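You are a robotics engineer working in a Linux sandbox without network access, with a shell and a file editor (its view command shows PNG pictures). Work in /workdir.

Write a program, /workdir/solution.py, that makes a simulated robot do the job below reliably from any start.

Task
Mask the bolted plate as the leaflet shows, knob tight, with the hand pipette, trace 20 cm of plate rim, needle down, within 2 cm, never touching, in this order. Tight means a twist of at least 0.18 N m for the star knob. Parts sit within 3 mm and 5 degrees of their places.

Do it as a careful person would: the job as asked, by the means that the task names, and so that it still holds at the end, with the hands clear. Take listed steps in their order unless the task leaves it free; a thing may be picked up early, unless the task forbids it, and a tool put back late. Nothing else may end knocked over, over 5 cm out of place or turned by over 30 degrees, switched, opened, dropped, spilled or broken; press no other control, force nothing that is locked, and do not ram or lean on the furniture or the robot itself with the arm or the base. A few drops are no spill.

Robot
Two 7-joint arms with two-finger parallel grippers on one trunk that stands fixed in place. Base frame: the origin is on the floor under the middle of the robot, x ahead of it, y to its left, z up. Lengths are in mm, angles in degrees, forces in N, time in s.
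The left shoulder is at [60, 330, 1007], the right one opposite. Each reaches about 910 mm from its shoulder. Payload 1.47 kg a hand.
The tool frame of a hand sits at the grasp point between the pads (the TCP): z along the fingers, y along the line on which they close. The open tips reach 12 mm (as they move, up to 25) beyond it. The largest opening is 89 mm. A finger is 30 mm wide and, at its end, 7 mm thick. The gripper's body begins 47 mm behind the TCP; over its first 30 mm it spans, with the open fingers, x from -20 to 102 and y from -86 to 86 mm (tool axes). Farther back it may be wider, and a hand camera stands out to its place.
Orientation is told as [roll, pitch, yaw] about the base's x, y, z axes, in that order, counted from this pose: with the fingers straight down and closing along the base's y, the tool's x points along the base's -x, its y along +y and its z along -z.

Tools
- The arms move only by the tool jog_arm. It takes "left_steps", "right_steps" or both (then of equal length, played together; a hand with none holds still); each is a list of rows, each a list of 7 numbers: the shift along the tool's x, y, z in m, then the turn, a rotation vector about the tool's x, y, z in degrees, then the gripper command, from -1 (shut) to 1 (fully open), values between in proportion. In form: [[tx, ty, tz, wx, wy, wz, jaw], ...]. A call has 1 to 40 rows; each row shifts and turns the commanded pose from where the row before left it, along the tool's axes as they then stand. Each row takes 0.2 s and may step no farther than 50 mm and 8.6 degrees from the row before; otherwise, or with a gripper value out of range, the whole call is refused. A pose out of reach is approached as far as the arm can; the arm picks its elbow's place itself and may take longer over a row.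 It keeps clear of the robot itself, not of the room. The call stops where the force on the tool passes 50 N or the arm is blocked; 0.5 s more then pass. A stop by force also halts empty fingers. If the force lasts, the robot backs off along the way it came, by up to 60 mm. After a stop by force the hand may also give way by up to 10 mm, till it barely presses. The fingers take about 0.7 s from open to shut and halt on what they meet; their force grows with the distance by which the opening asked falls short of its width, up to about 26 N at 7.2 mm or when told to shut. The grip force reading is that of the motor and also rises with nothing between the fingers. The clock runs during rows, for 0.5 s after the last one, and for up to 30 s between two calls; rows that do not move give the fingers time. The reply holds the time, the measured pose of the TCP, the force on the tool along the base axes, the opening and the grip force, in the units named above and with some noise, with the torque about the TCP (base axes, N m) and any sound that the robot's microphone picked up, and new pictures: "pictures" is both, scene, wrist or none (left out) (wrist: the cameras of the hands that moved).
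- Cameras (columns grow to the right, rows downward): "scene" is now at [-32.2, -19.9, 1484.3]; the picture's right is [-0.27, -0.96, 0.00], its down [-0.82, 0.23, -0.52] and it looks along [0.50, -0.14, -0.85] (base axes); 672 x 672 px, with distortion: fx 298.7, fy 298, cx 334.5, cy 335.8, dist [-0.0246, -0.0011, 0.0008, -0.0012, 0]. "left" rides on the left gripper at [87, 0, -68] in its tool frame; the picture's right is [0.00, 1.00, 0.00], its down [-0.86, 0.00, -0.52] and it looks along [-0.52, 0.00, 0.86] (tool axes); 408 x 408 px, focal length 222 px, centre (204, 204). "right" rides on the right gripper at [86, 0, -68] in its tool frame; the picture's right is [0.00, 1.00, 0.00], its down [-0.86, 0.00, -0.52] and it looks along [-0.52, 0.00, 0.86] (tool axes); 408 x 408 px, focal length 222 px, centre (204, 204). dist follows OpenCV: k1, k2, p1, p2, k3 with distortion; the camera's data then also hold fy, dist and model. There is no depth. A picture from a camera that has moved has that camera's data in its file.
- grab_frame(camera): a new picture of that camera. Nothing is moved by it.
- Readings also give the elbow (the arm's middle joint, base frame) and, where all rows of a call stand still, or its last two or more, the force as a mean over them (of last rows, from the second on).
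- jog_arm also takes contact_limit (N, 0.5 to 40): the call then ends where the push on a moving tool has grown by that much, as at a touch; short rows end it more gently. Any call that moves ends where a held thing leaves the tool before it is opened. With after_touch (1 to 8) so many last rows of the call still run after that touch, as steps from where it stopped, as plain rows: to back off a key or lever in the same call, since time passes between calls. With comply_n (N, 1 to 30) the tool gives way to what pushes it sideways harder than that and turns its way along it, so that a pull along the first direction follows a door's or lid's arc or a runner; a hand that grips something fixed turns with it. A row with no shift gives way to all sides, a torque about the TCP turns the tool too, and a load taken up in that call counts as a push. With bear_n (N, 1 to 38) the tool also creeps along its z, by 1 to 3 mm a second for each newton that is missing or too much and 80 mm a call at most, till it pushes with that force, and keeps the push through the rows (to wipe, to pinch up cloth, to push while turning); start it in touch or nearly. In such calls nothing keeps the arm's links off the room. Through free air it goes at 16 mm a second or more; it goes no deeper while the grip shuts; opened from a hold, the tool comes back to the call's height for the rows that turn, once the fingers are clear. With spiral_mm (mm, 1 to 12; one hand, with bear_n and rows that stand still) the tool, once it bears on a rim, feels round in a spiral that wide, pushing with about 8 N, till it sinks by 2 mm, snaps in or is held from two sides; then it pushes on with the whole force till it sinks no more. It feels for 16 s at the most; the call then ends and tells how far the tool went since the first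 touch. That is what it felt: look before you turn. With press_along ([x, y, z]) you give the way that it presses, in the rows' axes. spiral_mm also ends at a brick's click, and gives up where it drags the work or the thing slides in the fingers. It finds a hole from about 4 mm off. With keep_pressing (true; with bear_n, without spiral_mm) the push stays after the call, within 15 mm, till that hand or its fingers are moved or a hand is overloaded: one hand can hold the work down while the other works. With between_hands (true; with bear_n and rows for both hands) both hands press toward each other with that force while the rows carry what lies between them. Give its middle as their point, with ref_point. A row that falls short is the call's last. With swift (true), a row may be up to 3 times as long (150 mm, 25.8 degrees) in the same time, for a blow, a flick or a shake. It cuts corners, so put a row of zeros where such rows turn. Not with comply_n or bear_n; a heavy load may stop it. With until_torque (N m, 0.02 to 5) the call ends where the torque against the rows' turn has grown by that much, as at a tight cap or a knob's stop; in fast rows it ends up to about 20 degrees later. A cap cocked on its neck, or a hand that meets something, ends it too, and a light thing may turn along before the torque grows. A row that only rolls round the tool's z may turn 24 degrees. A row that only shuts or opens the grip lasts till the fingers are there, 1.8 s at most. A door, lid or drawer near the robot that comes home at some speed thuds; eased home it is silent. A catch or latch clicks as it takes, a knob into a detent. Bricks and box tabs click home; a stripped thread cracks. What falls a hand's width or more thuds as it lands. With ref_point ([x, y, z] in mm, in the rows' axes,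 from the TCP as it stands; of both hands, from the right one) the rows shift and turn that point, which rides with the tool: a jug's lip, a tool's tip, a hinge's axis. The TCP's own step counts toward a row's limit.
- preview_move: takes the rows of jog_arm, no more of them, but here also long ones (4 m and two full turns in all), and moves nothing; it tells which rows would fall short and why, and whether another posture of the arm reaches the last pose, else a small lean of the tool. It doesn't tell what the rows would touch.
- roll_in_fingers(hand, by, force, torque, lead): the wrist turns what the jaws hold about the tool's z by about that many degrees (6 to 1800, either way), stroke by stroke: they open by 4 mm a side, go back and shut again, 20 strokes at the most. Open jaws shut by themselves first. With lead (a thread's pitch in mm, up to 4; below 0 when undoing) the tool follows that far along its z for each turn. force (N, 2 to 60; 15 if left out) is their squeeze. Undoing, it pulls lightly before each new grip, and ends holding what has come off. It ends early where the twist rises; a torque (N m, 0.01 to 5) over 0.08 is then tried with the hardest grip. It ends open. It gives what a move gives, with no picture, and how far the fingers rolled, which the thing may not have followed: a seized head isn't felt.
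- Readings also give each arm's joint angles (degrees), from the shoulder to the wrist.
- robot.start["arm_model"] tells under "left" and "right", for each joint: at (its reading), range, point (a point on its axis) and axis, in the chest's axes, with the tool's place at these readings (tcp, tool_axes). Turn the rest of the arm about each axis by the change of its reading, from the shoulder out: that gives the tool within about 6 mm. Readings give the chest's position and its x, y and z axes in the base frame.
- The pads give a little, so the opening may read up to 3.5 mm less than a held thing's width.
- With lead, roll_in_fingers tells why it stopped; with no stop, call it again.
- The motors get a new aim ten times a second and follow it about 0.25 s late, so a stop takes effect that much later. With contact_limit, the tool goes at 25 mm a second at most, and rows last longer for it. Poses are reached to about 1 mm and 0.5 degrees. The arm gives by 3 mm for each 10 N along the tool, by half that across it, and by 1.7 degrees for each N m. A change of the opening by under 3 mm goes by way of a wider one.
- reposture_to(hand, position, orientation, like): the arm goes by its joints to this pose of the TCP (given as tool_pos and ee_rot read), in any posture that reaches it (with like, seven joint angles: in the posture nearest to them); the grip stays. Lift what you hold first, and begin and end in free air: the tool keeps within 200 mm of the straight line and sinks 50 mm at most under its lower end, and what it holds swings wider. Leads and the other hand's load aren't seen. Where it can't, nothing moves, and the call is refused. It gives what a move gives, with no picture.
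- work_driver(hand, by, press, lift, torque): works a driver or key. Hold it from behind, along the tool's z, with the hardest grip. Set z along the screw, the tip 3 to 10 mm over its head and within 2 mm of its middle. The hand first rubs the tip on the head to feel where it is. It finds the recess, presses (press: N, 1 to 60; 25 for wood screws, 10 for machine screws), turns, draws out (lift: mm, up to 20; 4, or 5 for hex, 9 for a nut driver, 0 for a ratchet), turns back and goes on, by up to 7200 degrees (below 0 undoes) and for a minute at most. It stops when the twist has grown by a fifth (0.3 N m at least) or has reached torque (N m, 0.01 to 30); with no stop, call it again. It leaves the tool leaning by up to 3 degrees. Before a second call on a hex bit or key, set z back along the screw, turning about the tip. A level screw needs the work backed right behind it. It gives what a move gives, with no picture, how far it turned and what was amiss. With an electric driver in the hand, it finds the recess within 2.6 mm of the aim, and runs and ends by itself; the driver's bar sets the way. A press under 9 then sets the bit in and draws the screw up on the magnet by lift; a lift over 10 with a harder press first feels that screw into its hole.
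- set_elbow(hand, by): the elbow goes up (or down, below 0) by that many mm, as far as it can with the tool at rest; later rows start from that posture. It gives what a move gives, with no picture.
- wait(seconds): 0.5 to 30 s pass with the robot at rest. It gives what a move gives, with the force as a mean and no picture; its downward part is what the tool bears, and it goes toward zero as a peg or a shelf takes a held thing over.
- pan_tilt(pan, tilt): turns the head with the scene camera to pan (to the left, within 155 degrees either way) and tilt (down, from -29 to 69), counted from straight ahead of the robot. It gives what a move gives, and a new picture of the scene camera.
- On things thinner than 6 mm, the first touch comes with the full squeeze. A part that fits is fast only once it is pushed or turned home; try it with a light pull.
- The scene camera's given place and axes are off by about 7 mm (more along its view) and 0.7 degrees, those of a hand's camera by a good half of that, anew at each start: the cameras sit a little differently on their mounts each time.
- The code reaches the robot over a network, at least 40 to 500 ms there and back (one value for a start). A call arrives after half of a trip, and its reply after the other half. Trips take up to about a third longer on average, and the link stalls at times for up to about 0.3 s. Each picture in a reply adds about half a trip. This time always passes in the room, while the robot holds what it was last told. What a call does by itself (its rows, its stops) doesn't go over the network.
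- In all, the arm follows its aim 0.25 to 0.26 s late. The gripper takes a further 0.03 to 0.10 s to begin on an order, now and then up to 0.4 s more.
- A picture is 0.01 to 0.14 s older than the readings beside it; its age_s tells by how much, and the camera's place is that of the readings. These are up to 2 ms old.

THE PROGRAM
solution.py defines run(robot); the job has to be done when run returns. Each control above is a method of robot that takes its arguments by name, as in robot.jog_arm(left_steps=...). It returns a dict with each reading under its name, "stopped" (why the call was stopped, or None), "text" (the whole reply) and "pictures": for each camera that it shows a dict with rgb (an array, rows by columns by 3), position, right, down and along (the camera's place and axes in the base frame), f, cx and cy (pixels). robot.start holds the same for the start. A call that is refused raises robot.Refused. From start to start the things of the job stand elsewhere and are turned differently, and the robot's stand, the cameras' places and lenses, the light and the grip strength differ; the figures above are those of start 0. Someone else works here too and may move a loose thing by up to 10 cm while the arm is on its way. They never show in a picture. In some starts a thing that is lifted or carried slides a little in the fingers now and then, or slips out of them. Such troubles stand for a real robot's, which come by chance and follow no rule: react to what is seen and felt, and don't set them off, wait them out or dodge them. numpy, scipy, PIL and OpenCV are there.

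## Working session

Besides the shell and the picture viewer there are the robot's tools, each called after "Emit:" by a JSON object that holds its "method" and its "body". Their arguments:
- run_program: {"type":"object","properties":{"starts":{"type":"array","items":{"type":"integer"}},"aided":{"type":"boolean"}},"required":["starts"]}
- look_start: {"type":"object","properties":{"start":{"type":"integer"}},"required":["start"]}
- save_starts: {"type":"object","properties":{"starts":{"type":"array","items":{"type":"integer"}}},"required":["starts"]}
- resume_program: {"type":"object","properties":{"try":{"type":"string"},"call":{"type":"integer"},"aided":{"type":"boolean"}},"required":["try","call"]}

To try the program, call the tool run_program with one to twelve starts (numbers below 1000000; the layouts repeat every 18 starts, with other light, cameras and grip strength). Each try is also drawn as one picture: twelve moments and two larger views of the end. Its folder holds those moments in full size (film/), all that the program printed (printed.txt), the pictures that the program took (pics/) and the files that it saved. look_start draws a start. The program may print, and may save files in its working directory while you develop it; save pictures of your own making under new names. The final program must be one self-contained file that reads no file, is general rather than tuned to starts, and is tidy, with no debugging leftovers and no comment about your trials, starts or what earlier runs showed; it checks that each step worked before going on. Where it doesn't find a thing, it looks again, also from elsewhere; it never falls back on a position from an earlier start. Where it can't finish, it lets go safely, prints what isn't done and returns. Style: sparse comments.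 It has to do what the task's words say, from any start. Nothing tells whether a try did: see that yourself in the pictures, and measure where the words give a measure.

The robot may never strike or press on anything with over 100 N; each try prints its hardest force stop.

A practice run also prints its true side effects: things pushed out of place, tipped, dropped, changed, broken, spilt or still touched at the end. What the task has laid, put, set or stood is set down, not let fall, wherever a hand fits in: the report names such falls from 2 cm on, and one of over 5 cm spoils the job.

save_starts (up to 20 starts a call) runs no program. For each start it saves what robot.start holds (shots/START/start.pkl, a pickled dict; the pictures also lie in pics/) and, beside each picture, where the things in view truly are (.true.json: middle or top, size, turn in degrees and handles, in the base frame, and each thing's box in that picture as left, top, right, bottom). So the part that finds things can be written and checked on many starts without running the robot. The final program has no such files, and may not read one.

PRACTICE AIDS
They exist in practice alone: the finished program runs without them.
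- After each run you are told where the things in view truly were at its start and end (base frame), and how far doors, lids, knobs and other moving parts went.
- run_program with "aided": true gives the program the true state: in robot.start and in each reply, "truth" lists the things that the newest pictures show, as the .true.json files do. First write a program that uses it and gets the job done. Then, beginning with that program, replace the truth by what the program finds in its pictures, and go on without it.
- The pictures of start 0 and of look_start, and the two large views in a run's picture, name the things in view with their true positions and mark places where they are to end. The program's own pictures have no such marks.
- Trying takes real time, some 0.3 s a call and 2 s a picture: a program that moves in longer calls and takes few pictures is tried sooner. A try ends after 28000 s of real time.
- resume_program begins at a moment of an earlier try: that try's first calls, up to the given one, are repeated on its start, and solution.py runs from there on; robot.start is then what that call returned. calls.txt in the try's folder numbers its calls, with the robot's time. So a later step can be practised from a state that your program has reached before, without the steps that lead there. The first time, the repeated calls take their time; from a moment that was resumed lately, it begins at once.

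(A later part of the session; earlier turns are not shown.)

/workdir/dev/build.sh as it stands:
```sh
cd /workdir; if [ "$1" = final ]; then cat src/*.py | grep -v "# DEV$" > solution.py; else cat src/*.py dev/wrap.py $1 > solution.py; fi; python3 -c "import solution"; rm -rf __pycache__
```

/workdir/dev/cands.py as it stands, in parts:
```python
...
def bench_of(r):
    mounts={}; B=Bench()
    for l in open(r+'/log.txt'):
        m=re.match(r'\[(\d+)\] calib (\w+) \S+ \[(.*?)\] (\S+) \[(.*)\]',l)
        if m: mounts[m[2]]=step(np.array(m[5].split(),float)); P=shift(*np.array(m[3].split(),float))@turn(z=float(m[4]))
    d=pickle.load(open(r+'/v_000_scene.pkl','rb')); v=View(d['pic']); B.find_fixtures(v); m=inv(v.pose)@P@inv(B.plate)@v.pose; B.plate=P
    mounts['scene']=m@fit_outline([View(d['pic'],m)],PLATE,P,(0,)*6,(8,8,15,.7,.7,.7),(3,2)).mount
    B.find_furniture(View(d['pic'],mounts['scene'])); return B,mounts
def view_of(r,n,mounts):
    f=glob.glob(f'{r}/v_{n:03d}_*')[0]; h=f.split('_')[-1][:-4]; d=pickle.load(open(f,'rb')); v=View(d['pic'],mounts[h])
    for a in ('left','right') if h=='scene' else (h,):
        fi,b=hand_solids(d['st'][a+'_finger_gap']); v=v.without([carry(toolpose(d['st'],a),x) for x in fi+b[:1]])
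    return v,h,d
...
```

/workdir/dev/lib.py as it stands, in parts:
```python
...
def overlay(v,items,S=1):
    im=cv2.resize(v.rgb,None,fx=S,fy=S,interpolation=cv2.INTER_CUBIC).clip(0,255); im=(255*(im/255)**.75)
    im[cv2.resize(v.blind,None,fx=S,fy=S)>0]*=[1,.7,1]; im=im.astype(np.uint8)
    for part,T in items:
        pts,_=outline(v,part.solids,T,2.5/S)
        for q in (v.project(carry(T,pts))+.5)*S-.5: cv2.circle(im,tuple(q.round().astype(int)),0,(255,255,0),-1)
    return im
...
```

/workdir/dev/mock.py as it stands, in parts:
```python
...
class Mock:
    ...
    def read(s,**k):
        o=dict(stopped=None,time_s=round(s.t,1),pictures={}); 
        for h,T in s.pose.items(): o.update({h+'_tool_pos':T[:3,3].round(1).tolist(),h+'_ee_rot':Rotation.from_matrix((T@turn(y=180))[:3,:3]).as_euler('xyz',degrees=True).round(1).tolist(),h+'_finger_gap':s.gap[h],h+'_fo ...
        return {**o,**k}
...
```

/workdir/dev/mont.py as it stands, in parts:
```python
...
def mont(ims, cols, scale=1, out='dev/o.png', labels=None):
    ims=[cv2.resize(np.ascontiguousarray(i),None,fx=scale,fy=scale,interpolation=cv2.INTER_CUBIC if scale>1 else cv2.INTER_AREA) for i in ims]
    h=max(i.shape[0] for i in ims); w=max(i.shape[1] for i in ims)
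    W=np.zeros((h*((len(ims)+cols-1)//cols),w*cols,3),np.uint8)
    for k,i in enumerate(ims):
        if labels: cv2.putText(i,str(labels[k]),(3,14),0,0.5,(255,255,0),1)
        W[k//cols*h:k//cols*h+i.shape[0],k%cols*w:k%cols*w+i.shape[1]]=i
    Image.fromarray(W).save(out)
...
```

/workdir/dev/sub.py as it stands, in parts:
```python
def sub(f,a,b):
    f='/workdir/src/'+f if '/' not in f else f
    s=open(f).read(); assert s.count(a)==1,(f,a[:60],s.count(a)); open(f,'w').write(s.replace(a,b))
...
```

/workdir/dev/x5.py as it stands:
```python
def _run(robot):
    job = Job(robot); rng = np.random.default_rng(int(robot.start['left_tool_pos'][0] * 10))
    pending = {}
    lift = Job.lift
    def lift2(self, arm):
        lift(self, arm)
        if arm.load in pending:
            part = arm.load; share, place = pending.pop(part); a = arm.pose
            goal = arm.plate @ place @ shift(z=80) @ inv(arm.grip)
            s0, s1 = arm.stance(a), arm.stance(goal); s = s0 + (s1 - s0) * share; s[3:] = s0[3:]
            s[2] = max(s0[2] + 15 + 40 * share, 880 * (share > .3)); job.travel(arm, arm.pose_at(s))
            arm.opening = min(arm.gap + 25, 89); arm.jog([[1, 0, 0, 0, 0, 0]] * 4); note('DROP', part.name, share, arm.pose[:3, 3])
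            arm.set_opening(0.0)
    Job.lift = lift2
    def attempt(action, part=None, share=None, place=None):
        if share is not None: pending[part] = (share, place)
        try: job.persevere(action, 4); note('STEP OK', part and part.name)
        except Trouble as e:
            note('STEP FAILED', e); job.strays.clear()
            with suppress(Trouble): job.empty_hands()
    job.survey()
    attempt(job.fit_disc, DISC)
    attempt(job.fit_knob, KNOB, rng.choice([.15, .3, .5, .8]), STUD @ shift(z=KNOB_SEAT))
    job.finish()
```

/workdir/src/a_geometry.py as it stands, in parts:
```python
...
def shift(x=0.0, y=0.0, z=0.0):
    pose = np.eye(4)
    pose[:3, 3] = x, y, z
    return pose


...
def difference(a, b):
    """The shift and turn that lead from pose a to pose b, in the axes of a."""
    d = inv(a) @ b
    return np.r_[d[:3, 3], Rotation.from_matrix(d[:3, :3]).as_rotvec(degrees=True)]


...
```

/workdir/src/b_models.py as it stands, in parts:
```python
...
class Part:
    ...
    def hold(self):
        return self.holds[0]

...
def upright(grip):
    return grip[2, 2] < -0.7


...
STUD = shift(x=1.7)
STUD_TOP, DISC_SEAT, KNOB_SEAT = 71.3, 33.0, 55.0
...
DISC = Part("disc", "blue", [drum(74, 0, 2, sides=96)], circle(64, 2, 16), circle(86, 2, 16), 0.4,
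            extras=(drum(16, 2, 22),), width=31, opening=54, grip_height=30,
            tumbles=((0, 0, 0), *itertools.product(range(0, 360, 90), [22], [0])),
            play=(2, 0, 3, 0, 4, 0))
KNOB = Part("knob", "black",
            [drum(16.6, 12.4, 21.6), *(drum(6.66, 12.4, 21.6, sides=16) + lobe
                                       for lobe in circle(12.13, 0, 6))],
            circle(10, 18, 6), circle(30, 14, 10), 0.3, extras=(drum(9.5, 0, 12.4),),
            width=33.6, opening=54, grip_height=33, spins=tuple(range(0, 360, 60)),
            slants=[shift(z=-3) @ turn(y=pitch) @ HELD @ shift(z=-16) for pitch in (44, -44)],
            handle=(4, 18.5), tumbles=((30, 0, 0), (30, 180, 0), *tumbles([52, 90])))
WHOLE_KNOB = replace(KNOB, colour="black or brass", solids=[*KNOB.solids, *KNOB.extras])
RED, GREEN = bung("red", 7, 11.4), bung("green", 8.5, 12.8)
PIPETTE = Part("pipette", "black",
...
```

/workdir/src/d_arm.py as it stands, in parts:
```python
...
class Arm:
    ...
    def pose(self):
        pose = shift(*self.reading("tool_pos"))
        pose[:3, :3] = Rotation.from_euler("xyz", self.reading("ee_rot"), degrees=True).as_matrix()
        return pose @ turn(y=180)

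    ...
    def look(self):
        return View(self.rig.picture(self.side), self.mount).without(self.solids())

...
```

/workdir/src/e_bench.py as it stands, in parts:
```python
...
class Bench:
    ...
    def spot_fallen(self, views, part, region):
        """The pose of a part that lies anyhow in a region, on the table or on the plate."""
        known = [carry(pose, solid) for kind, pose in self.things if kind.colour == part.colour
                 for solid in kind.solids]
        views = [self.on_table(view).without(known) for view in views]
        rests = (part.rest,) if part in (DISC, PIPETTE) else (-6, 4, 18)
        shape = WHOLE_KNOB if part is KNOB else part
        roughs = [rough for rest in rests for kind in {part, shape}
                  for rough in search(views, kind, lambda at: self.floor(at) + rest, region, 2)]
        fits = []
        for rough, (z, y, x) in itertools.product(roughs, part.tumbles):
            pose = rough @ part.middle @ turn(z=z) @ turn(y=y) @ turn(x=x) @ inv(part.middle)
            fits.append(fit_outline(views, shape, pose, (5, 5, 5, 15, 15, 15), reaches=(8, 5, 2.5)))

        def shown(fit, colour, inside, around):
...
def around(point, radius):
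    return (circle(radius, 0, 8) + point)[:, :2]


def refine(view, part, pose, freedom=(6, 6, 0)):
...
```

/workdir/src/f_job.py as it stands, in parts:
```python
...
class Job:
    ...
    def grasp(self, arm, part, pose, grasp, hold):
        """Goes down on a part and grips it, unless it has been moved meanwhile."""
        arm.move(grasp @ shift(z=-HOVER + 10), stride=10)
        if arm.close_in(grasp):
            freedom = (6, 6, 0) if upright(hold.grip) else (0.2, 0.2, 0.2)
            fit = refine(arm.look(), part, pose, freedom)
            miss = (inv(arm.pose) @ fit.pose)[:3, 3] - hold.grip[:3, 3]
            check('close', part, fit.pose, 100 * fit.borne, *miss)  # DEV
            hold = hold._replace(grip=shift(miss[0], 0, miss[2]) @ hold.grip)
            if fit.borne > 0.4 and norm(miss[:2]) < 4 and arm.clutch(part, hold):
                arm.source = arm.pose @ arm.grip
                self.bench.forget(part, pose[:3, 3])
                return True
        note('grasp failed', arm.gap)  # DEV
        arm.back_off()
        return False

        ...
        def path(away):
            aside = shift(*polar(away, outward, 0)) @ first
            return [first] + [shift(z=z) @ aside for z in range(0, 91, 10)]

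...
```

```bash
cd /workdir && for s in 323 324 327; do echo == $s; grep -h -E "AGAIN|STEP|OFFSET|  press|  feel|bear_n|  roll" runs/024_start$s/log.txt | cut -c1-250; done
```

```text
== 323
[14] OFFSET [-3.7 -2.5]
[14]   press 5 [ 0.9  0.  38.8] [] [ 0.5  0.5 -0. ]
jog_arm l 3 {'bear_n': 8, 'spiral_mm': 5, 'press_along': [0.003490651415223855, -0.0017453177327606349, 0.9999923845803572]} t 149.0 [415.9, -150.2, 801.9] [0.0, -0.1, 150.1] F [-1.1, -0.1, -0.1] gap 32.0 q [23, 42, 38, 94, -31, 54, 42]  stopped in r
[14]   feel [-4.2 -1.3  0.7] []
[14]   press 5 [-4.2 -1.4  0.7] [] [-0.4 -1.3 -0.3]
[15] STEP OK
[19] OFFSET [3.  0.5]
[19]   press 8 [2.  0.8 8. ] [] [ 3.3 -2.5  1.2]
[19]   roll 1030.0 None [ 415.5 -149.9  832.2] 51.0
[19]   roll 1920.0 None [ 414.8 -150.1  829.3] 51.0
[19]   roll 2179.0 the twist at the wrist rose to the torque asked for [ 414.6 -150.2  828.6] 51.0
[20] STEP OK
[23] OFFSET [-0.1 -4.5]
[23]   press 9 [0.3 0.4 9.9] [] [-0.5 -0.  -0.2]
jog_arm r 3 {'bear_n': 10, 'spiral_mm': 4, 'press_along': [0.001965049757246495, -0.0005823803579446046, 0.9999978997040798]} t 407.3 [514.3, -150.3, 810.4] [-0.5, 23.5, -179.9] F [0.4, 1.3, 0.9] gap 13.8 q [18, 11, 1, 140, -47, 10, 64] snap stopped 
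[23]   feel [-0.3 -4.4  0.2] ['snap']
[24] STEP OK
[27] OFFSET [ 1.4 -4.3]
[27]   press 9 [-0.2 -0.1  9.9] [] [-0.5 -0.  -0.4]
jog_arm r 3 {'bear_n': 10, 'spiral_mm': 4, 'press_along': [-0.0022605486937400045, -0.004793885336094497, 0.9999859541928514]} t 457.2 [526.2, -61.0, 825.4] [3.5, 45.1, -148.0] F [0.0, 0.5, 0.1] gap 16.7 q [8, 19, 19, 125, -155, 8, 146] snap stopped 
[27]   feel [ 1.4 -5.  -0.2] ['snap']
[28] STEP OK
[31] OFFSET [4.5 0.4]
[31]   press 9 [3.8 1.  0.8] ['snap'] [ 1.5 -0.8 -0.5]
[32] STEP OK
== 324
[14] OFFSET [ 4.1 -1.8]
[14]   press 5 [ 1.5 -0.7 38.7] [] [ 0.1 -1.1 -0.6]
jog_arm l 3 {'bear_n': 8, 'spiral_mm': 5, 'press_along': [-0.0017453283658981852, -0.00523595585659264, 0.9999847691815924]} t 153.9 [414.8, -149.5, 802.4] [0.2, 0.1, 150.0] F [-0.3, 0.1, 0.9] gap 30.3 q [21, 43, 40, 95, -33, 54, 43]  stopped in row 
[14]   feel [ 4.7 -1.8  0.6] []
[14]   press 5 [ 4.6 -2.   0.6] [] [ 0.   0.8 -1.2]
[15] STEP OK
[19] OFFSET [-2.9  0.9]
[19]   press 8 [ 0.8 -0.6 16.2] [] [ 1.2  0.4 -1.4]
jog_arm r 3 {'bear_n': 8, 'spiral_mm': 4, 'press_along': [0.0017453283658984313, -0.0, 0.9999984769132878]} t 217.5 [414.1, -150.1, 834.2] [0.1, 0.0, 179.8] F [0.7, 0.6, 0.5] gap 33.3 q [-23, -2, 50, 142, 2, 39, 26]  stopped in row 3 (right hand): it
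[19]   feel [-3.4  0.3  7.6] []
[19]   roll 1030.0 None [ 415.1 -150.2  831.1] 50.3
[19]   roll 1920.0 None [ 415.2 -149.4  827.4] 50.3
[19]   roll 2179.0 the twist at the wrist rose to the torque asked for [ 415.2 -150.1  826.8] 50.3
[20] STEP OK
[23] OFFSET [-3.   3.4]
[23]   press 9 [0.6 0.4 9.9] [] [-0.5 -0.2 -1. ]
jog_arm r 3 {'bear_n': 10, 'spiral_mm': 4, 'press_along': [0.05429822661254708, -0.0029205277916565333, 0.9985204920802331]} t 429.4 [514.6, -150.1, 809.5] [0.2, 20.9, -180.0] F [0.7, -1.1, 0.8] gap 13.6 q [18, 11, 2, 139, -37, 12, 55] snap stopped i
[23]   feel [-3.9  2.9  0.1] ['snap']
[24] STEP OK
[27] OFFSET [ 2.6 -3.7]
[27]   press 9 [0.4 1.1 9.1] [] [-0.6  0.1  0.1]
jog_arm r 3 {'bear_n': 10, 'spiral_mm': 4, 'press_along': [0.05909269381801413, 0.0044019378127023645, 0.9982427943545719]} t 475.5 [527.8, -60.3, 826.5] [2.3, 42.2, -149.4] F [-0.3, 0.3, 0.3] gap 16.2 q [12, 19, 14, 122, -148, 4, 141] snap stopped i
[27]   feel [ 1.4 -4.  -1.2] ['snap']
[28] STEP OK
[31] OFFSET [-4.3 -1.2]
[31]   press 9 [0.5 0.6 9.6] [] [-1.4 -0.5 -1.4]
jog_arm r 3 {'bear_n': 10, 'spiral_mm': 4, 'press_along': [-0.00522809657724846, 0.0009031926138097164, 0.9999859255255953]} t 519.9 [425.9, -322.4, 832.5] [23.9, -1.8, -165.6] F [-0.4, 0.6, -0.1] gap 16.5 q [16, -4, -4, 148, -37, 43, 26] snap stoppe
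[31]   feel [-5.  -1.6 -0.2] ['snap']
[32] STEP OK
== 327
[14] OFFSET [-4.5 -0.5]
[14]   press 5 [ 0.  -0.4 38.8] [] [ 0.1 -0.5 -0.6]
jog_arm l 3 {'bear_n': 8, 'spiral_mm': 5, 'press_along': [0.006981260297961673, 0.0017452858334771773, 0.9999741076557991]} t 152.9 [563.8, -100.4, 802.3] [0.0, 0.2, 164.7] F [0.5, -0.9, -0.9] gap 31.5 q [21, 52, 30, 72, -26, 62, 38]  stopped in row 
[14]   feel [-4.5 -0.2  0.5] []
[14]   press 5 [-4.5 -0.3  0.5] [] [0.2 0.  0.1]
[15] STEP OK
[19] OFFSET [2.4 1.7]
[19]   press 8 [ 0.   0.5 16.2] [] [ 0.  -0.4  0.1]
jog_arm r 3 {'bear_n': 8, 'spiral_mm': 4, 'press_along': [0.0017453283658984311, -0.005235955856592642, 0.9999847691815924]} t 212.2 [564.4, -99.8, 836.7] [0.4, 0.0, -179.2] F [-0.1, 0.2, -0.2] gap 33.3 q [-6, 29, 35, 106, -22, 52, 38]  stopped in ro
[19]   feel [2.5 2.4 8. ] []
[19]   roll 1030.0 None [565.5 -99.8 833.9] 50.9
[19]   roll 1970.0 None [ 565.2 -100.1  831. ] 50.9
[19]   roll 2178.0 the twist at the wrist rose to the torque asked for [ 564.7 -100.3  830.9] 50.9
[20] STEP OK
[23] OFFSET [ 3.1 -3.2]
[23]   press 9 [-0.1  0.6 10.5] [] [-0.1  0.6 -1.7]
jog_arm r 3 {'bear_n': 10, 'spiral_mm': 4, 'press_along': [0.001963481982385335, 0.0004431336242395424, 0.9999979741834963]} t 420.2 [662.9, -100.1, 809.5] [0.1, 23.6, 179.9] F [1.0, 0.9, 0.3] gap 13.7 q [34, 34, -13, 107, -8, 18, 32] snap stopped in
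[23]   feel [ 2.6 -3.1  0.5] ['snap']
[24] STEP OK
[27] OFFSET [-4.1  1.9]
[27]   press 9 [-0.1  0.1  9.6] [] [-0.  -0.2  0.7]
jog_arm r 3 {'bear_n': 10, 'spiral_mm': 4, 'press_along': [-0.0005966214454194297, -0.0001146852044917046, 0.9999998154450602]} t 471.1 [675.5, -11.5, 825.5] [3.7, 45.9, -147.9] F [0.5, -0.8, 1.2] gap 16.8 q [30, 39, -5, 111, -10, -16, 8] snap stoppe
[27]   feel [-3.9  1.2 -0.4] ['snap']
[28] STEP OK
[31] OFFSET [-3.7 -2.6]
[31]   press 9 [-0.1 -0.5 11.1] [] [-0.7  0.2  1. ]
jog_arm r 3 {'bear_n': 10, 'spiral_mm': 4, 'press_along': [0.0014150909128979206, -0.005882576771587336, 0.9999816962366038]} t 518.7 [573.2, -272.6, 834.7] [22.4, -7.3, -151.1] F [0.7, 0.8, -0.3] gap 16.7 q [21, 20, -7, 116, -28, 49, 4] snap stopped
[31]   feel [-3.9 -1.9  1.2] ['snap']
[32] STEP OK
```

```bash
cd /workdir && sed -i 's/\[.15, .3, .5, .8\]/[.4, .6, .5, .8]/' dev/x5.py && bash dev/build.sh dev/x5.py
```

```text
(no output)
```

Emit:
{"method": "run_program", "body": {"starts": [314,315,312,316,325,326], "aided": true}}

```text
start 314: the program ran to its end; ended at 591 s after 134 calls; force stops 0; side effects: none; picture: runs/025_start314/film.png
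truly, at the start (base frame, mm): masking disc middle [538.0, 194.0, 751.0], turned -92.0 degrees; star knob middle [278.0, -440.0, 752.0], turned -89.0 degrees; masking bung middle [257.0, 253.0, 762.0], turned -96.0 degrees; masking bung middle [253.0, 206.0, 762.0], turned -96.0 degrees; masking bung middle [248.0, 158.0, 762.0], turned -96.0 degrees; masking bung middle [305.0, 249.0, 762.0], turned -96.0 degrees; masking bung middle [300.0, 201.0, 762.0], turned -96.0 degrees; masking bung middle [296.0, 153.0, 762.0], turned -96.0 degrees; masking bung middle [353.0, 244.0, 762.0], turned -96.0 degrees; masking bung middle [348.0, 196.0, 762.0], turned -96.0 degrees; masking bung middle [343.0, 148.0, 762.0], turned -96.0 degrees; hand pipette middle [473.0, -489.0, 757.0], turned -91.0 degrees; bolted seat plate middle [413.0, -150.0, 791.0], turned -90.0 degrees; plug rack middle [300.0, 201.0, 748.0], turned -96.0 degrees; leaflet middle [755.0, -148.0, 873.0], turned -97.0 degrees
truly, at the end (base frame, mm): masking disc middle [415.0, -151.0, 784.0], turned -107.0 degrees; star knob middle [415.0, -150.0, 807.0], turned -116.0 degrees; masking bung middle [257.0, 253.0, 762.0], turned -96.0 degrees; masking bung middle [253.0, 206.0, 762.0], turned -96.0 degrees; masking bung middle [248.0, 158.0, 762.0], turned -96.0 degrees; masking bung middle [305.0, 249.0, 762.0], turned -96.0 degrees; masking bung middle [300.0, 201.0, 762.0], turned -96.0 degrees; masking bung middle [296.0, 153.0, 762.0], turned -96.0 degrees; masking bung middle [353.0, 244.0, 762.0], turned -96.0 degrees; masking bung middle [348.0, 196.0, 762.0], turned -96.0 degrees; masking bung middle [343.0, 148.0, 762.0], turned -96.0 degrees; hand pipette middle [473.0, -489.0, 757.0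], turned -91.0 degrees; bolted seat plate middle [413.0, -150.0, 791.0], turned -90.0 degrees
Trying again: the knob slipped out of the fingers.
cpu 316 sim 591.0 pics 35

start 315: the program ran to its end; ended at 582 s after 145 calls; force stops 0; side effects: none; picture: runs/025_start315/film.png
truly, at the start (base frame, mm): masking disc middle [525.0, 232.0, 751.0], turned -61.0 degrees; star knob middle [331.0, -487.0, 752.0], turned -68.0 degrees; masking bung middle [271.0, 289.0, 762.0], turned -84.0 degrees; masking bung middle [276.0, 241.0, 762.0], turned -84.0 degrees; masking bung middle [281.0, 194.0, 762.0], turned -84.0 degrees; masking bung middle [319.0, 294.0, 762.0], turned -84.0 degrees; masking bung middle [324.0, 247.0, 762.0], turned -84.0 degrees; masking bung middle [329.0, 199.0, 762.0], turned -84.0 degrees; masking bung middle [366.0, 300.0, 762.0], turned -84.0 degrees; masking bung middle [372.0, 252.0, 762.0], turned -84.0 degrees; masking bung middle [377.0, 204.0, 762.0], turned -84.0 degrees; hand pipette middle [487.0, -480.0, 757.0], turned -114.0 degrees; bolted seat plate middle [413.0, -150.0, 791.0], turned -90.0 degrees; plug rack middle [324.0, 247.0, 748.0], turned -84.0 degrees; leaflet middle [664.0, -111.0, 873.0], turned -102.0 degrees
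truly, at the end (base frame, mm): masking disc middle [415.0, -150.0, 784.0], turned -73.0 degrees; star knob middle [346.0, -218.0, 783.0], turned -13.0 degrees; masking bung middle [271.0, 289.0, 762.0], turned -84.0 degrees; masking bung middle [276.0, 241.0, 762.0], turned -84.0 degrees; masking bung middle [281.0, 194.0, 762.0], turned -84.0 degrees; masking bung middle [319.0, 294.0, 762.0], turned -84.0 degrees; masking bung middle [324.0, 247.0, 762.0], turned -84.0 degrees; masking bung middle [329.0, 199.0, 762.0], turned -84.0 degrees; masking bung middle [366.0, 300.0, 762.0], turned -84.0 degrees; masking bung middle [372.0, 252.0, 762.0], turned -84.0 degrees; masking bung middle [377.0, 204.0, 762.0], turned -84.0 degrees; hand pipette middle [487.0, -480.0, 757.0], turned -114.0 degrees; bolted seat plate middle [413.0, -150.0, 791.0], turned -90.0 degrees
Trying again: the knob slipped out of the fingers.
Trying again: the knob could not be picked up again.
Trying again: the knob could not be picked up again.
cpu 656 sim 582.4 pics 39

start 312: the program ran to its end; ended at 484 s after 105 calls; force stops 0; side effects: none; picture: runs/025_start312/film.png
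truly, at the start (base frame, mm): masking disc middle [489.0, 162.0, 751.0], turned -102.0 degrees; star knob middle [245.0, -436.0, 752.0], turned -70.0 degrees; masking bung middle [251.0, 233.0, 762.0], turned -88.0 degrees; masking bung middle [253.0, 185.0, 762.0], turned -88.0 degrees; masking bung middle [254.0, 137.0, 762.0], turned -88.0 degrees; masking bung middle [299.0, 235.0, 762.0], turned -88.0 degrees; masking bung middle [300.0, 187.0, 762.0], turned -88.0 degrees; masking bung middle [302.0, 139.0, 762.0], turned -88.0 degrees; masking bung middle [347.0, 237.0, 762.0], turned -88.0 degrees; masking bung middle [348.0, 189.0, 762.0], turned -88.0 degrees; masking bung middle [350.0, 141.0, 762.0], turned -88.0 degrees; hand pipette middle [469.0, -443.0, 757.0], turned -114.0 degrees; bolted seat plate middle [413.0, -150.0, 791.0], turned -90.0 degrees; plug rack middle [300.0, 187.0, 748.0], turned -88.0 degrees; leaflet middle [725.0, -33.0, 873.0], turned -100.0 degrees
truly, at the end (base frame, mm): masking disc middle [415.0, -150.0, 784.0], turned -145.0 degrees; star knob middle [415.0, -150.0, 807.0], turned 178.0 degrees; masking bung middle [251.0, 233.0, 762.0], turned -88.0 degrees; masking bung middle [253.0, 185.0, 762.0], turned -88.0 degrees; masking bung middle [254.0, 137.0, 762.0], turned -88.0 degrees; masking bung middle [299.0, 235.0, 762.0], turned -88.0 degrees; masking bung middle [300.0, 187.0, 762.0], turned -88.0 degrees; masking bung middle [302.0, 139.0, 762.0], turned -88.0 degrees; masking bung middle [347.0, 237.0, 762.0], turned -88.0 degrees; masking bung middle [348.0, 189.0, 762.0], turned -88.0 degrees; masking bung middle [350.0, 141.0, 762.0], turned -88.0 degrees; hand pipette middle [469.0, -443.0, 757.0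], turned -114.0 degrees; bolted seat plate middle [413.0, -150.0, 791.0], turned -90.0 degrees
Trying again: the knob slipped out of the fingers.
cpu 304 sim 484.3 pics 28

start 316: the program ran to its end; ended at 492 s after 105 calls; force stops 0; side effects: none; picture: runs/025_start316/film.png
truly, at the start (base frame, mm): masking disc middle [516.0, 213.0, 751.0], turned -100.0 degrees; star knob middle [383.0, -547.0, 752.0], turned -103.0 degrees; masking bung middle [283.0, 300.0, 762.0], turned -101.0 degrees; masking bung middle [274.0, 252.0, 762.0], turned -101.0 degrees; masking bung middle [266.0, 205.0, 762.0], turned -101.0 degrees; masking bung middle [330.0, 291.0, 762.0], turned -101.0 degrees; masking bung middle [322.0, 244.0, 762.0], turned -101.0 degrees; masking bung middle [313.0, 197.0, 762.0], turned -101.0 degrees; masking bung middle [378.0, 282.0, 762.0], turned -101.0 degrees; masking bung middle [369.0, 235.0, 762.0], turned -101.0 degrees; masking bung middle [360.0, 188.0, 762.0], turned -101.0 degrees; hand pipette middle [340.0, -478.0, 757.0], turned -97.0 degrees; bolted seat plate middle [413.0, -150.0, 791.0], turned -90.0 degrees; leaflet middle [746.0, -127.0, 873.0], turned -94.0 degrees; plug rack middle [322.0, 244.0, 748.0], turned -101.0 degrees
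truly, at the end (base frame, mm): masking disc middle [415.0, -151.0, 784.0], turned -115.0 degrees; star knob middle [415.0, -150.0, 807.0], turned 0.0 degrees; masking bung middle [283.0, 300.0, 762.0], turned -101.0 degrees; masking bung middle [274.0, 252.0, 762.0], turned -101.0 degrees; masking bung middle [266.0, 205.0, 762.0], turned -101.0 degrees; masking bung middle [330.0, 291.0, 762.0], turned -101.0 degrees; masking bung middle [322.0, 244.0, 762.0], turned -101.0 degrees; masking bung middle [313.0, 197.0, 762.0], turned -101.0 degrees; masking bung middle [378.0, 282.0, 762.0], turned -101.0 degrees; masking bung middle [369.0, 235.0, 762.0], turned -101.0 degrees; masking bung middle [360.0, 188.0, 762.0], turned -101.0 degrees; hand pipette middle [340.0, -478.0, 757.0], turned -97.0 degrees; bolted seat plate middle [413.0, -150.0, 791.0], turned -90.0 degrees
Trying again: the knob slipped out of the fingers.
cpu 271 sim 491.6 pics 27

start 325: the program ran to its end; ended at 591 s after 134 calls; force stops 0; side effects: none; picture: runs/025_start325/film.png
truly, at the start (base frame, mm): masking disc middle [553.0, 181.0, 751.0], turned -95.0 degrees; star knob middle [315.0, -593.0, 752.0], turned -88.0 degrees; masking bung middle [274.0, 226.0, 762.0], turned -87.0 degrees; masking bung middle [276.0, 178.0, 762.0], turned -87.0 degrees; masking bung middle [279.0, 131.0, 762.0], turned -87.0 degrees; masking bung middle [322.0, 229.0, 762.0], turned -87.0 degrees; masking bung middle [324.0, 181.0, 762.0], turned -87.0 degrees; masking bung middle [327.0, 133.0, 762.0], turned -87.0 degrees; masking bung middle [370.0, 231.0, 762.0], turned -87.0 degrees; masking bung middle [372.0, 183.0, 762.0], turned -87.0 degrees; masking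 bung middle [375.0, 135.0, 762.0], turned -87.0 degrees; hand pipette middle [478.0, -518.0, 757.0], turned -127.0 degrees; bolted seat plate middle [413.0, -150.0, 791.0], turned -90.0 degrees; leaflet middle [749.0, -123.0, 873.0], turned -90.0 degrees; plug rack middle [324.0, 181.0, 748.0], turned -87.0 degrees
truly, at the end (base frame, mm): masking disc middle [415.0, -151.0, 784.0], turned -109.0 degrees; star knob middle [415.0, -150.0, 807.0], turned -177.0 degrees; masking bung middle [274.0, 226.0, 762.0], turned -87.0 degrees; masking bung middle [276.0, 178.0, 762.0], turned -87.0 degrees; masking bung middle [279.0, 131.0, 762.0], turned -87.0 degrees; masking bung middle [322.0, 229.0, 762.0], turned -87.0 degrees; masking bung middle [324.0, 181.0, 762.0], turned -87.0 degrees; masking bung middle [327.0, 133.0, 762.0], turned -87.0 degrees; masking bung middle [370.0, 231.0, 762.0], turned -87.0 degrees; masking bung middle [372.0, 183.0, 762.0], turned -87.0 degrees; masking bung middle [375.0, 135.0, 762.0], turned -87.0 degrees; hand pipette middle [478.0, -518.0, 757.0], turned -127.0 degrees; bolted seat plate middle [413.0, -150.0, 791.0], turned -90.0 degrees
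Trying again: the knob slipped out of the fingers.
cpu 276 sim 590.5 pics 34

start 326: the program ran to its end; ended at 574 s after 138 calls; force stops 0; side effects: none; picture: runs/025_start326/film.png
truly, at the start (base frame, mm): masking disc middle [482.0, 217.0, 751.0], turned -90.0 degrees; star knob middle [395.0, -565.0, 752.0], turned -96.0 degrees; masking bung middle [266.0, 233.0, 762.0], turned -91.0 degrees; masking bung middle [265.0, 185.0, 762.0], turned -91.0 degrees; masking bung middle [264.0, 137.0, 762.0], turned -91.0 degrees; masking bung middle [314.0, 233.0, 762.0], turned -91.0 degrees; masking bung middle [313.0, 185.0, 762.0], turned -91.0 degrees; masking bung middle [312.0, 137.0, 762.0], turned -91.0 degrees; masking bung middle [362.0, 232.0, 762.0], turned -91.0 degrees; masking bung middle [361.0, 184.0, 762.0], turned -91.0 degrees; masking bung middle [360.0, 136.0, 762.0], turned -91.0 degrees; hand pipette middle [479.0, -445.0, 757.0], turned -67.0 degrees; bolted seat plate middle [413.0, -150.0, 791.0], turned -90.0 degrees; plug rack middle [313.0, 185.0, 748.0], turned -91.0 degrees; leaflet middle [716.0, -26.0, 873.0], turned -98.0 degrees
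truly, at the end (base frame, mm): masking disc middle [415.0, -151.0, 784.0], turned -88.0 degrees; star knob middle [415.0, -150.0, 807.0], turned 3.0 degrees; masking bung middle [266.0, 233.0, 762.0], turned -91.0 degrees; masking bung middle [265.0, 185.0, 762.0], turned -91.0 degrees; masking bung middle [264.0, 137.0, 762.0], turned -91.0 degrees; masking bung middle [314.0, 233.0, 762.0], turned -91.0 degrees; masking bung middle [313.0, 185.0, 762.0], turned -91.0 degrees; masking bung middle [312.0, 137.0, 762.0], turned -91.0 degrees; masking bung middle [362.0, 232.0, 762.0], turned -91.0 degrees; masking bung middle [361.0, 184.0, 762.0], turned -91.0 degrees; masking bung middle [360.0, 136.0, 762.0], turned -91.0 degrees; hand pipette middle [479.0, -446.0, 757.0], turned -66.0 degrees; bolted seat plate middle [413.0, -150.0, 791.0], turned -90.0 degrees
Trying again: the knob slipped out of the fingers.
cpu 297 sim 574.1 pics 34
```

```bash
cd /workdir && for s in 315 312 316; do echo == $s; grep -h -E "AGAIN|STEP|DROP|fallen|stray|close|grasp failed|gauge" runs/025_start$s/log.txt | cut -c1-330; done; grep -n -A12 "plan stray" runs/025_start315/log.txt | cut -c1-220 | head -24
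```

```text
== 315
[13]   close disc [524.9 232.6 750.5] err [-0.1  0.6 -0.5] 62.1 0.2 0.0 -0.1
[14]   gauge [-0.3  0.7  0.6] 0.96 gap 31.5 true [-0.7  0.1 -0.3] tilt 0 vs 0.2
[15] STEP OK disc
[18]   close knob [ 330.8 -487.9  751. ] err [-0.2 -0.9 -1. ] 90.1 1.4 0.0 -0.6
[18] DROP knob 0.5 [ 418.6 -341.4  878.4]
[18] AGAIN the knob slipped out of the fingers
[24] fallen knob [ 418.6 -340.9  805.8] [ 353.6 -221.   774.6  -69.5   23.1   68.1]
[24] plan stray knob left [ inf  inf  inf  inf  inf  inf 10.3  inf 15.3  inf  inf  inf  inf  inf  inf  inf  inf  inf  inf  inf  inf  inf  inf  inf  inf  inf  inf  inf  inf  inf  inf  inf  inf  inf  inf  inf  inf] [614.7 -62.7 803.   -3.6  -2.1  47.2]
[25]   close knob [ 372.7 -226.7  812.9] err [26.7 -8.7 29.9] 52.0 29.7 3.3 -29.7
[25] grasp failed 45.8
[25] AGAIN the knob could not be picked up again
[31] fallen knob [ 353.6 -221.   770. ] [ 353.7 -221.   774.7  -69.5   23.5   68. ]
[31] plan stray knob left [ inf  inf  inf  inf  inf  inf 10.6  inf 15.5  inf  inf  inf  inf  inf  inf  inf  inf  inf  inf  inf  inf  inf  inf  inf  inf  inf  inf  inf  inf  inf  inf  inf  inf  inf  inf  inf  inf] [614.5 -62.7 803.   -4.3  -2.   47.4]
[32]   close knob [ 353.7 -219.2  790.9] err [ 7.7 -1.2  7.9] 50.8 9.7 -1.4 -8.1
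[32] grasp failed 45.8
[32] AGAIN the knob could not be picked up again
[38] fallen knob [ 353.7 -221.   770. ] [ 353.8 -220.9  774.8  -69.8   23.5   67.6]
[38] plan stray knob left [ inf  inf  inf  inf  inf  inf 10.5  inf 15.4  inf  inf  inf  inf  inf  inf  inf  inf  inf  inf  inf  inf  inf  inf  inf  inf  inf  inf  inf  inf  inf  inf  inf  inf  inf  inf  inf  inf] [614.4 -62.7 803.   -4.3  -2.3  47.4]
[39]   close knob [ 361.4 -217.2  798.4] err [15.4  0.8 15.4] 57.4 16.7 -4.3 -15.5
[39] grasp failed 45.8
[39] AGAIN the knob could not be picked up again
[39] STEP FAILED the knob could not be picked up again
== 312
[13]   close disc [488.1 161.9 749.6] err [-0.9 -0.1 -1.4] 77.5 -0.5 -2.0 0.4
[14]   gauge [0.4 1.1 0.8] 0.95 gap 31.0 true [ 1.  -0.1  1.2] tilt 0 vs 0.3
[15] STEP OK disc
[19]   close knob [ 244.5 -436.   750.1] err [-0.5  0.  -1.9] 82.2 -0.7 -0.7 0.1
[19] DROP knob 0.6 [ 386.8 -303.5  881. ]
[19] AGAIN the knob slipped out of the fingers
[25] fallen knob [ 386.8 -303.6  788.2] [382.5 -73.8 768.    0.    1.7 100. ]
[25] plan stray knob right [1.9 2.9 2.2 inf inf inf inf inf inf inf inf inf inf inf inf inf inf inf inf inf inf inf inf inf inf inf inf inf inf inf inf inf inf inf inf inf inf] [412.3  38.5 801.   -1.    0.   43.6]
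[26]   close knob [382.2 -74.2 779.5] err [-0.8 -0.2 -1.5] 91.6 -1.3 -0.2 -1.2
[27]   gauge [ 0.5 -1.2 -2.6] 0.85 gap 33.3 true [-0.   0.1 -0.3] tilt 1 vs 0.2
[28] STEP OK knob
== 316
[13]   close disc [515.9 212.8 750.4] err [-0.1 -0.2 -0.6] 85.3 0.5 0.8 -0.4
[14]   gauge [0.4 1.2 0.4] 1.0 gap 32.0 true [-0.3  0.1  0.6] tilt 0 vs 0.1
[15] STEP OK disc
[18]   close knob [ 382.5 -547.3  750.9] err [-0.5 -0.3 -1.1] 63.0 0.5 0.7 0.2
[18] DROP knob 0.8 [ 446.  -231.5  880.2]
[18] AGAIN the knob slipped out of the fingers
[24] fallen knob [ 445.8 -231.5  769.5] [ 446.2 -225.9  775.1   65.4   -4.1   75.6]
[24] plan stray knob right [ inf  inf  inf  inf  inf  inf 21.3  inf  5.7  inf  inf  inf  inf  inf  inf  inf  inf  inf  inf  inf  inf  inf  inf  inf  inf  inf  inf  inf  inf  inf  inf  inf  inf  inf  inf  inf  inf] [410.1  15.  804.4  -9.2  -1.7 -28.3]
[25]   close knob [ 453.7 -226.5  783.7] err [-0.3 -0.5 -0.3] 92.8 0.8 -0.3 0.9
[26]   gauge [-0.1 -0.6 -0.3] 0.91 gap 38.3 true [-0.5  0.   0.2] tilt 0 vs 0.1
[27] STEP OK knob
107:[24] plan stray knob left [ inf  inf  inf  inf  inf  inf 10.3  inf 15.3  inf  inf  inf  inf  inf  inf  inf  inf  inf  inf  inf  inf  inf  inf  inf  inf  inf  inf  inf  inf  inf  inf  inf  inf  inf  inf  inf  inf] [61
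108-jog_arm r 27  t 305.4 [222.0, -674.2, 1081.1] [-0.1, 0.0, 115.2] F [0.3, -0.1, 0.5] gap 88.4 q [-30, -22, -28, 117, -10, 83, 10]  
109-reposture_to l 0 {'position': [217.40000000000003, 674.5, 1080.0], 'orientation': [0.0, 0.0, -114.56913653341184], 'like': [-65.43086346658816, 0, 0, 110, 0, 75, 0]} t 307.0 [217.5, 674.6, 1080.0] [0.0, 0.2, -114.6] 
110-jog_arm l 38  t 315.8 [339.8, -214.1, 863.4] [3.0, 3.2, 164.5] F [0.6, -0.9, 0.6] gap 45.8 q [28, 39, 45, 93, -32, 57, 67]  
111-jog_arm l 2  t 316.8 [338.5, -213.4, 847.0] [3.1, 2.7, 164.6] F [0.1, -0.1, -0.7] gap 45.8 q [28, 40, 44, 94, -33, 55, 67]  
112-jog_arm l 10 {'contact_limit': 6} t 319.5 [342.3, -215.3, 801.9] [3.0, 3.2, 164.5] F [-0.4, -0.6, -1.1] gap 45.8 q [30, 44, 41, 95, -36, 50, 69]  
113-PIC 24 left
114-[25]   close knob [ 372.7 -226.7  812.9] err [26.7 -8.7 29.9] 52.0 29.7 3.3 -29.7
115-[25] grasp failed 45.8
116-jog_arm l 5  t 323.3 [340.8, -211.9, 857.8] [3.0, 3.2, 164.5] F [0.5, -1.0, -0.1] gap 45.8 q [28, 38, 44, 94, -32, 56, 66]  
117-[25] AGAIN the knob could not be picked up again
118-set_elbow l 0 {'by': 150} t 324.5 [341.0, -211.8, 857.7] [3.0, 3.2, 164.5] F [-0.4, -0.3, 0.4] gap 45.8 q [42, 33, 26, 95, -18, 52, 58]  
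119-jog_arm l 38  t 333.0 [220.1, 673.0, 1080.2] [-0.2, 0.1, -114.8] F [0.7, -0.2, -0.4] gap 45.8 q [-34, -22, -25, 118, -9, 82, 9]  
--
135:[31] plan stray knob left [ inf  inf  inf  inf  inf  inf 10.6  inf 15.5  inf  inf  inf  inf  inf  inf  inf  inf  inf  inf  inf  inf  inf  inf  inf  inf  inf  inf  inf  inf  inf  inf  inf  inf  inf  inf  inf  inf] [61
136-jog_arm r 27  t 429.7 [219.6, -673.0, 1081.0] [0.3, 0.0, 114.5] F [-0.6, 0.1, 0.3] gap 88.4 q [-26, -23, -31, 117, -12, 83, 12]  
137-reposture_to l 0 {'position': [220.6, 672.9000000000001, 1080.0], 'orientation': [0.0, -1.2722218725854067e-14, -115.11012563227425], 'like': [-64.88987436772575, 0, 0, 110, 0, 75, 0]} t 431.1 [220.3, 672.5, 1079.8] 
138-jog_arm l 38  t 439.7 [338.6, -213.2, 858.6] [3.6, 3.0, 164.6] F [-0.2, 0.1, 0.4] gap 45.8 q [27, 39, 45, 94, -32, 55, 67]  
139-jog_arm l 2  t 440.6 [340.7, -212.1, 846.8] [3.6, 3.0, 164.7] F [0.5, 0.2, 0.5] gap 45.8 q [27, 40, 44, 95, -33, 54, 67]  
140-jog_arm l 10 {'contact_limit': 6} t 443.2 [343.0, -214.3, 804.7] [3.5, 3.0, 165.1] F [-0.4, -0.4, -0.2] gap 45.8 q [30, 43, 41, 95, -35, 50, 69]  
141-jog_arm l 2 {'contact_limit': 6} t 444.2 [340.4, -216.1, 802.8] [3.8, 3.4, 164.8] F [0.2, 0.8, -0.1] gap 45.8 q [30, 43, 40, 96, -36, 49, 69]  
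142-PIC 31 left
143-[32]   close knob [ 353.7 -219.2  790.9] err [ 7.7 -1.2  7.9] 50.8 9.7 -1.4 -8.1
144-[32] grasp failed 45.8
```

```bash
cd /workdir && python3 - <<'EOF'
import sys; sys.path.insert(0,'dev')
from sub import *
sub('b_models.py','''WHOLE_KNOB = replace(KNOB, colour="black or brass", solids=[*KNOB.solids, *KNOB.extras])
''','''SILHOUETTES = {KNOB: replace(KNOB, colour="black or brass", solids=[*KNOB.solids, *KNOB.extras])}
''')
sub('e_bench.py','shape = WHOLE_KNOB if part is KNOB else part','shape = SILHOUETTES.get(part, part)')
sub('f_job.py','''            freedom = (6, 6, 0) if upright(hold.grip) else (0.2, 0.2, 0.2)
            fit = refine(arm.look(), part, pose, freedom)
''','''            if pose[2, 2] > 0.95:
                fit = refine(arm.look(), part, pose)
            else:
                fit = refine(arm.look(), SILHOUETTES.get(part, part), pose, (0.2, 0.2, 0.2))
''')
EOF
cat > dev/k7.py <<'EOF'
exec(open('/workdir/dev/cands.py').read().split('def one')[0])
ims=[]
for r,first,n in (('runs/025_start315',21,24),('runs/025_start316',21,24),('runs/023_start311',22,25),('runs/025_start314',21,24)):
    B,mounts=bench_of(r); B.fitted=[(DISC,B.plate@STUD@shift(z=DISC_SEAT))]
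    k=[int(m[1]) for l in open(r+'/log.txt') if (m:=re.match(r'\[(\d+)\] plan stray',l))][0]
    vs=[view_of(r,j,mounts) for j in range(k-3,k)]
    t=[t for t in vs[0][2]['truth'] if 'knob' in t['name']][0]
    T=B.spot_fallen([v for v,_,_ in vs],KNOB,around(np.array(t['centre']),12))
    v=view_of(r,k,mounts)[0]
    for p in (KNOB,SILHOUETTES[KNOB]):
        f=refine(v,p,T,(.2,.2,.2)); print(r,t['tilt'],p.colour,round(f.borne,2),difference(T,f.pose),flush=True)
    ims.append(overlay(v,[(p,f.pose)]))
mont(ims,4,.8)
EOF
python3 dev/k7.py
```

```text
runs/025_start315 51 black 0.47 [ 0.3 -0.7 -1.   0.  -0.   3.8]
runs/025_start315 51 black or brass 0.4 [ 0.2 -0.6  1.1  0.  -0.   0. ]
runs/025_start316 41 black 0.93 [-0.1 -0.1 -0.1 -0.  -0.  -0.2]
runs/025_start316 41 black or brass 0.94 [-0.1 -0.1 -0.1 -0.  -0.   0. ]
runs/023_start311 180 black 0.75 [ 0.   0.2  0.2  0.  -0.  -0.6]
runs/023_start311 180 black or brass 0.77 [-0.   0.2  0.5  0.  -0.  -0. ]
runs/025_start314 170 black 0.67 [ 0.4 -0.  -0.3 -0.  -0.   1.2]
runs/025_start314 170 black or brass 0.69 [ 0.2 -0.1  0.4 -0.  -0.   0. ]
```

View /workdir/dev/o.png

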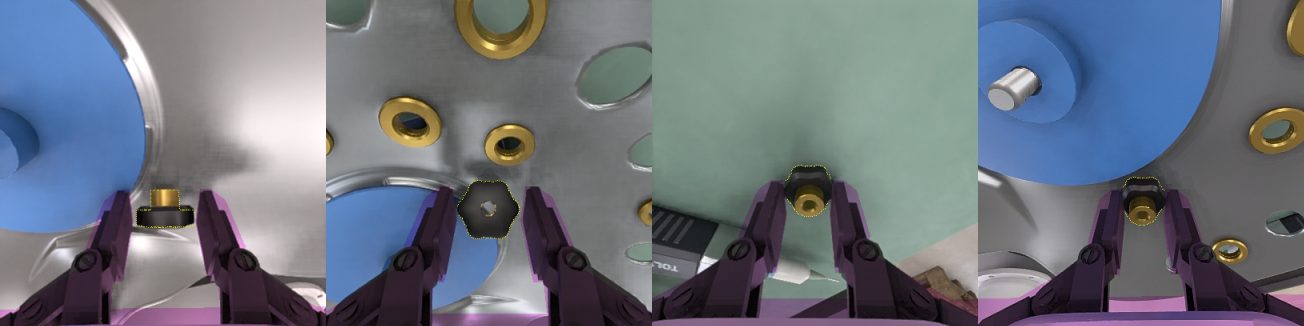

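```bash
cd /workdir && python3 - <<'EOF'
import sys; sys.path.insert(0,'dev')
from sub import *
sub('b_models.py','''SILHOUETTES = {KNOB: replace(KNOB, colour="black or brass", solids=[*KNOB.solids, *KNOB.extras])}
''','''WHOLE_KNOB = replace(KNOB, colour="black or brass", solids=[*KNOB.solids, *KNOB.extras])
''')
sub('e_bench.py','shape = SILHOUETTES.get(part, part)','shape = WHOLE_KNOB if part is KNOB else part')
sub('f_job.py','''            if pose[2, 2] > 0.95:
                fit = refine(arm.look(), part, pose)
            else:
                fit = refine(arm.look(), SILHOUETTES.get(part, part), pose, (0.2, 0.2, 0.2))
''','''            freedom = (6, 6, 0) if pose[2, 2] > 0.95 else (0.3, 0.3, 0.3)
            fit = refine(arm.look(), part, pose, freedom)
''')
EOF
bash dev/build.sh final; awk 'length>100' solution.py; python3 /tmp/unused.py; wc -l solution.py; grep -n "note(\|check(\|held(\|DEV" solution.py
```

```text
[]
1519 solution.py
560:def fit_held(view, part, pose):
1305:        fit = fit_held(arm.look(), arm.load, arm.pose @ arm.grip)
```

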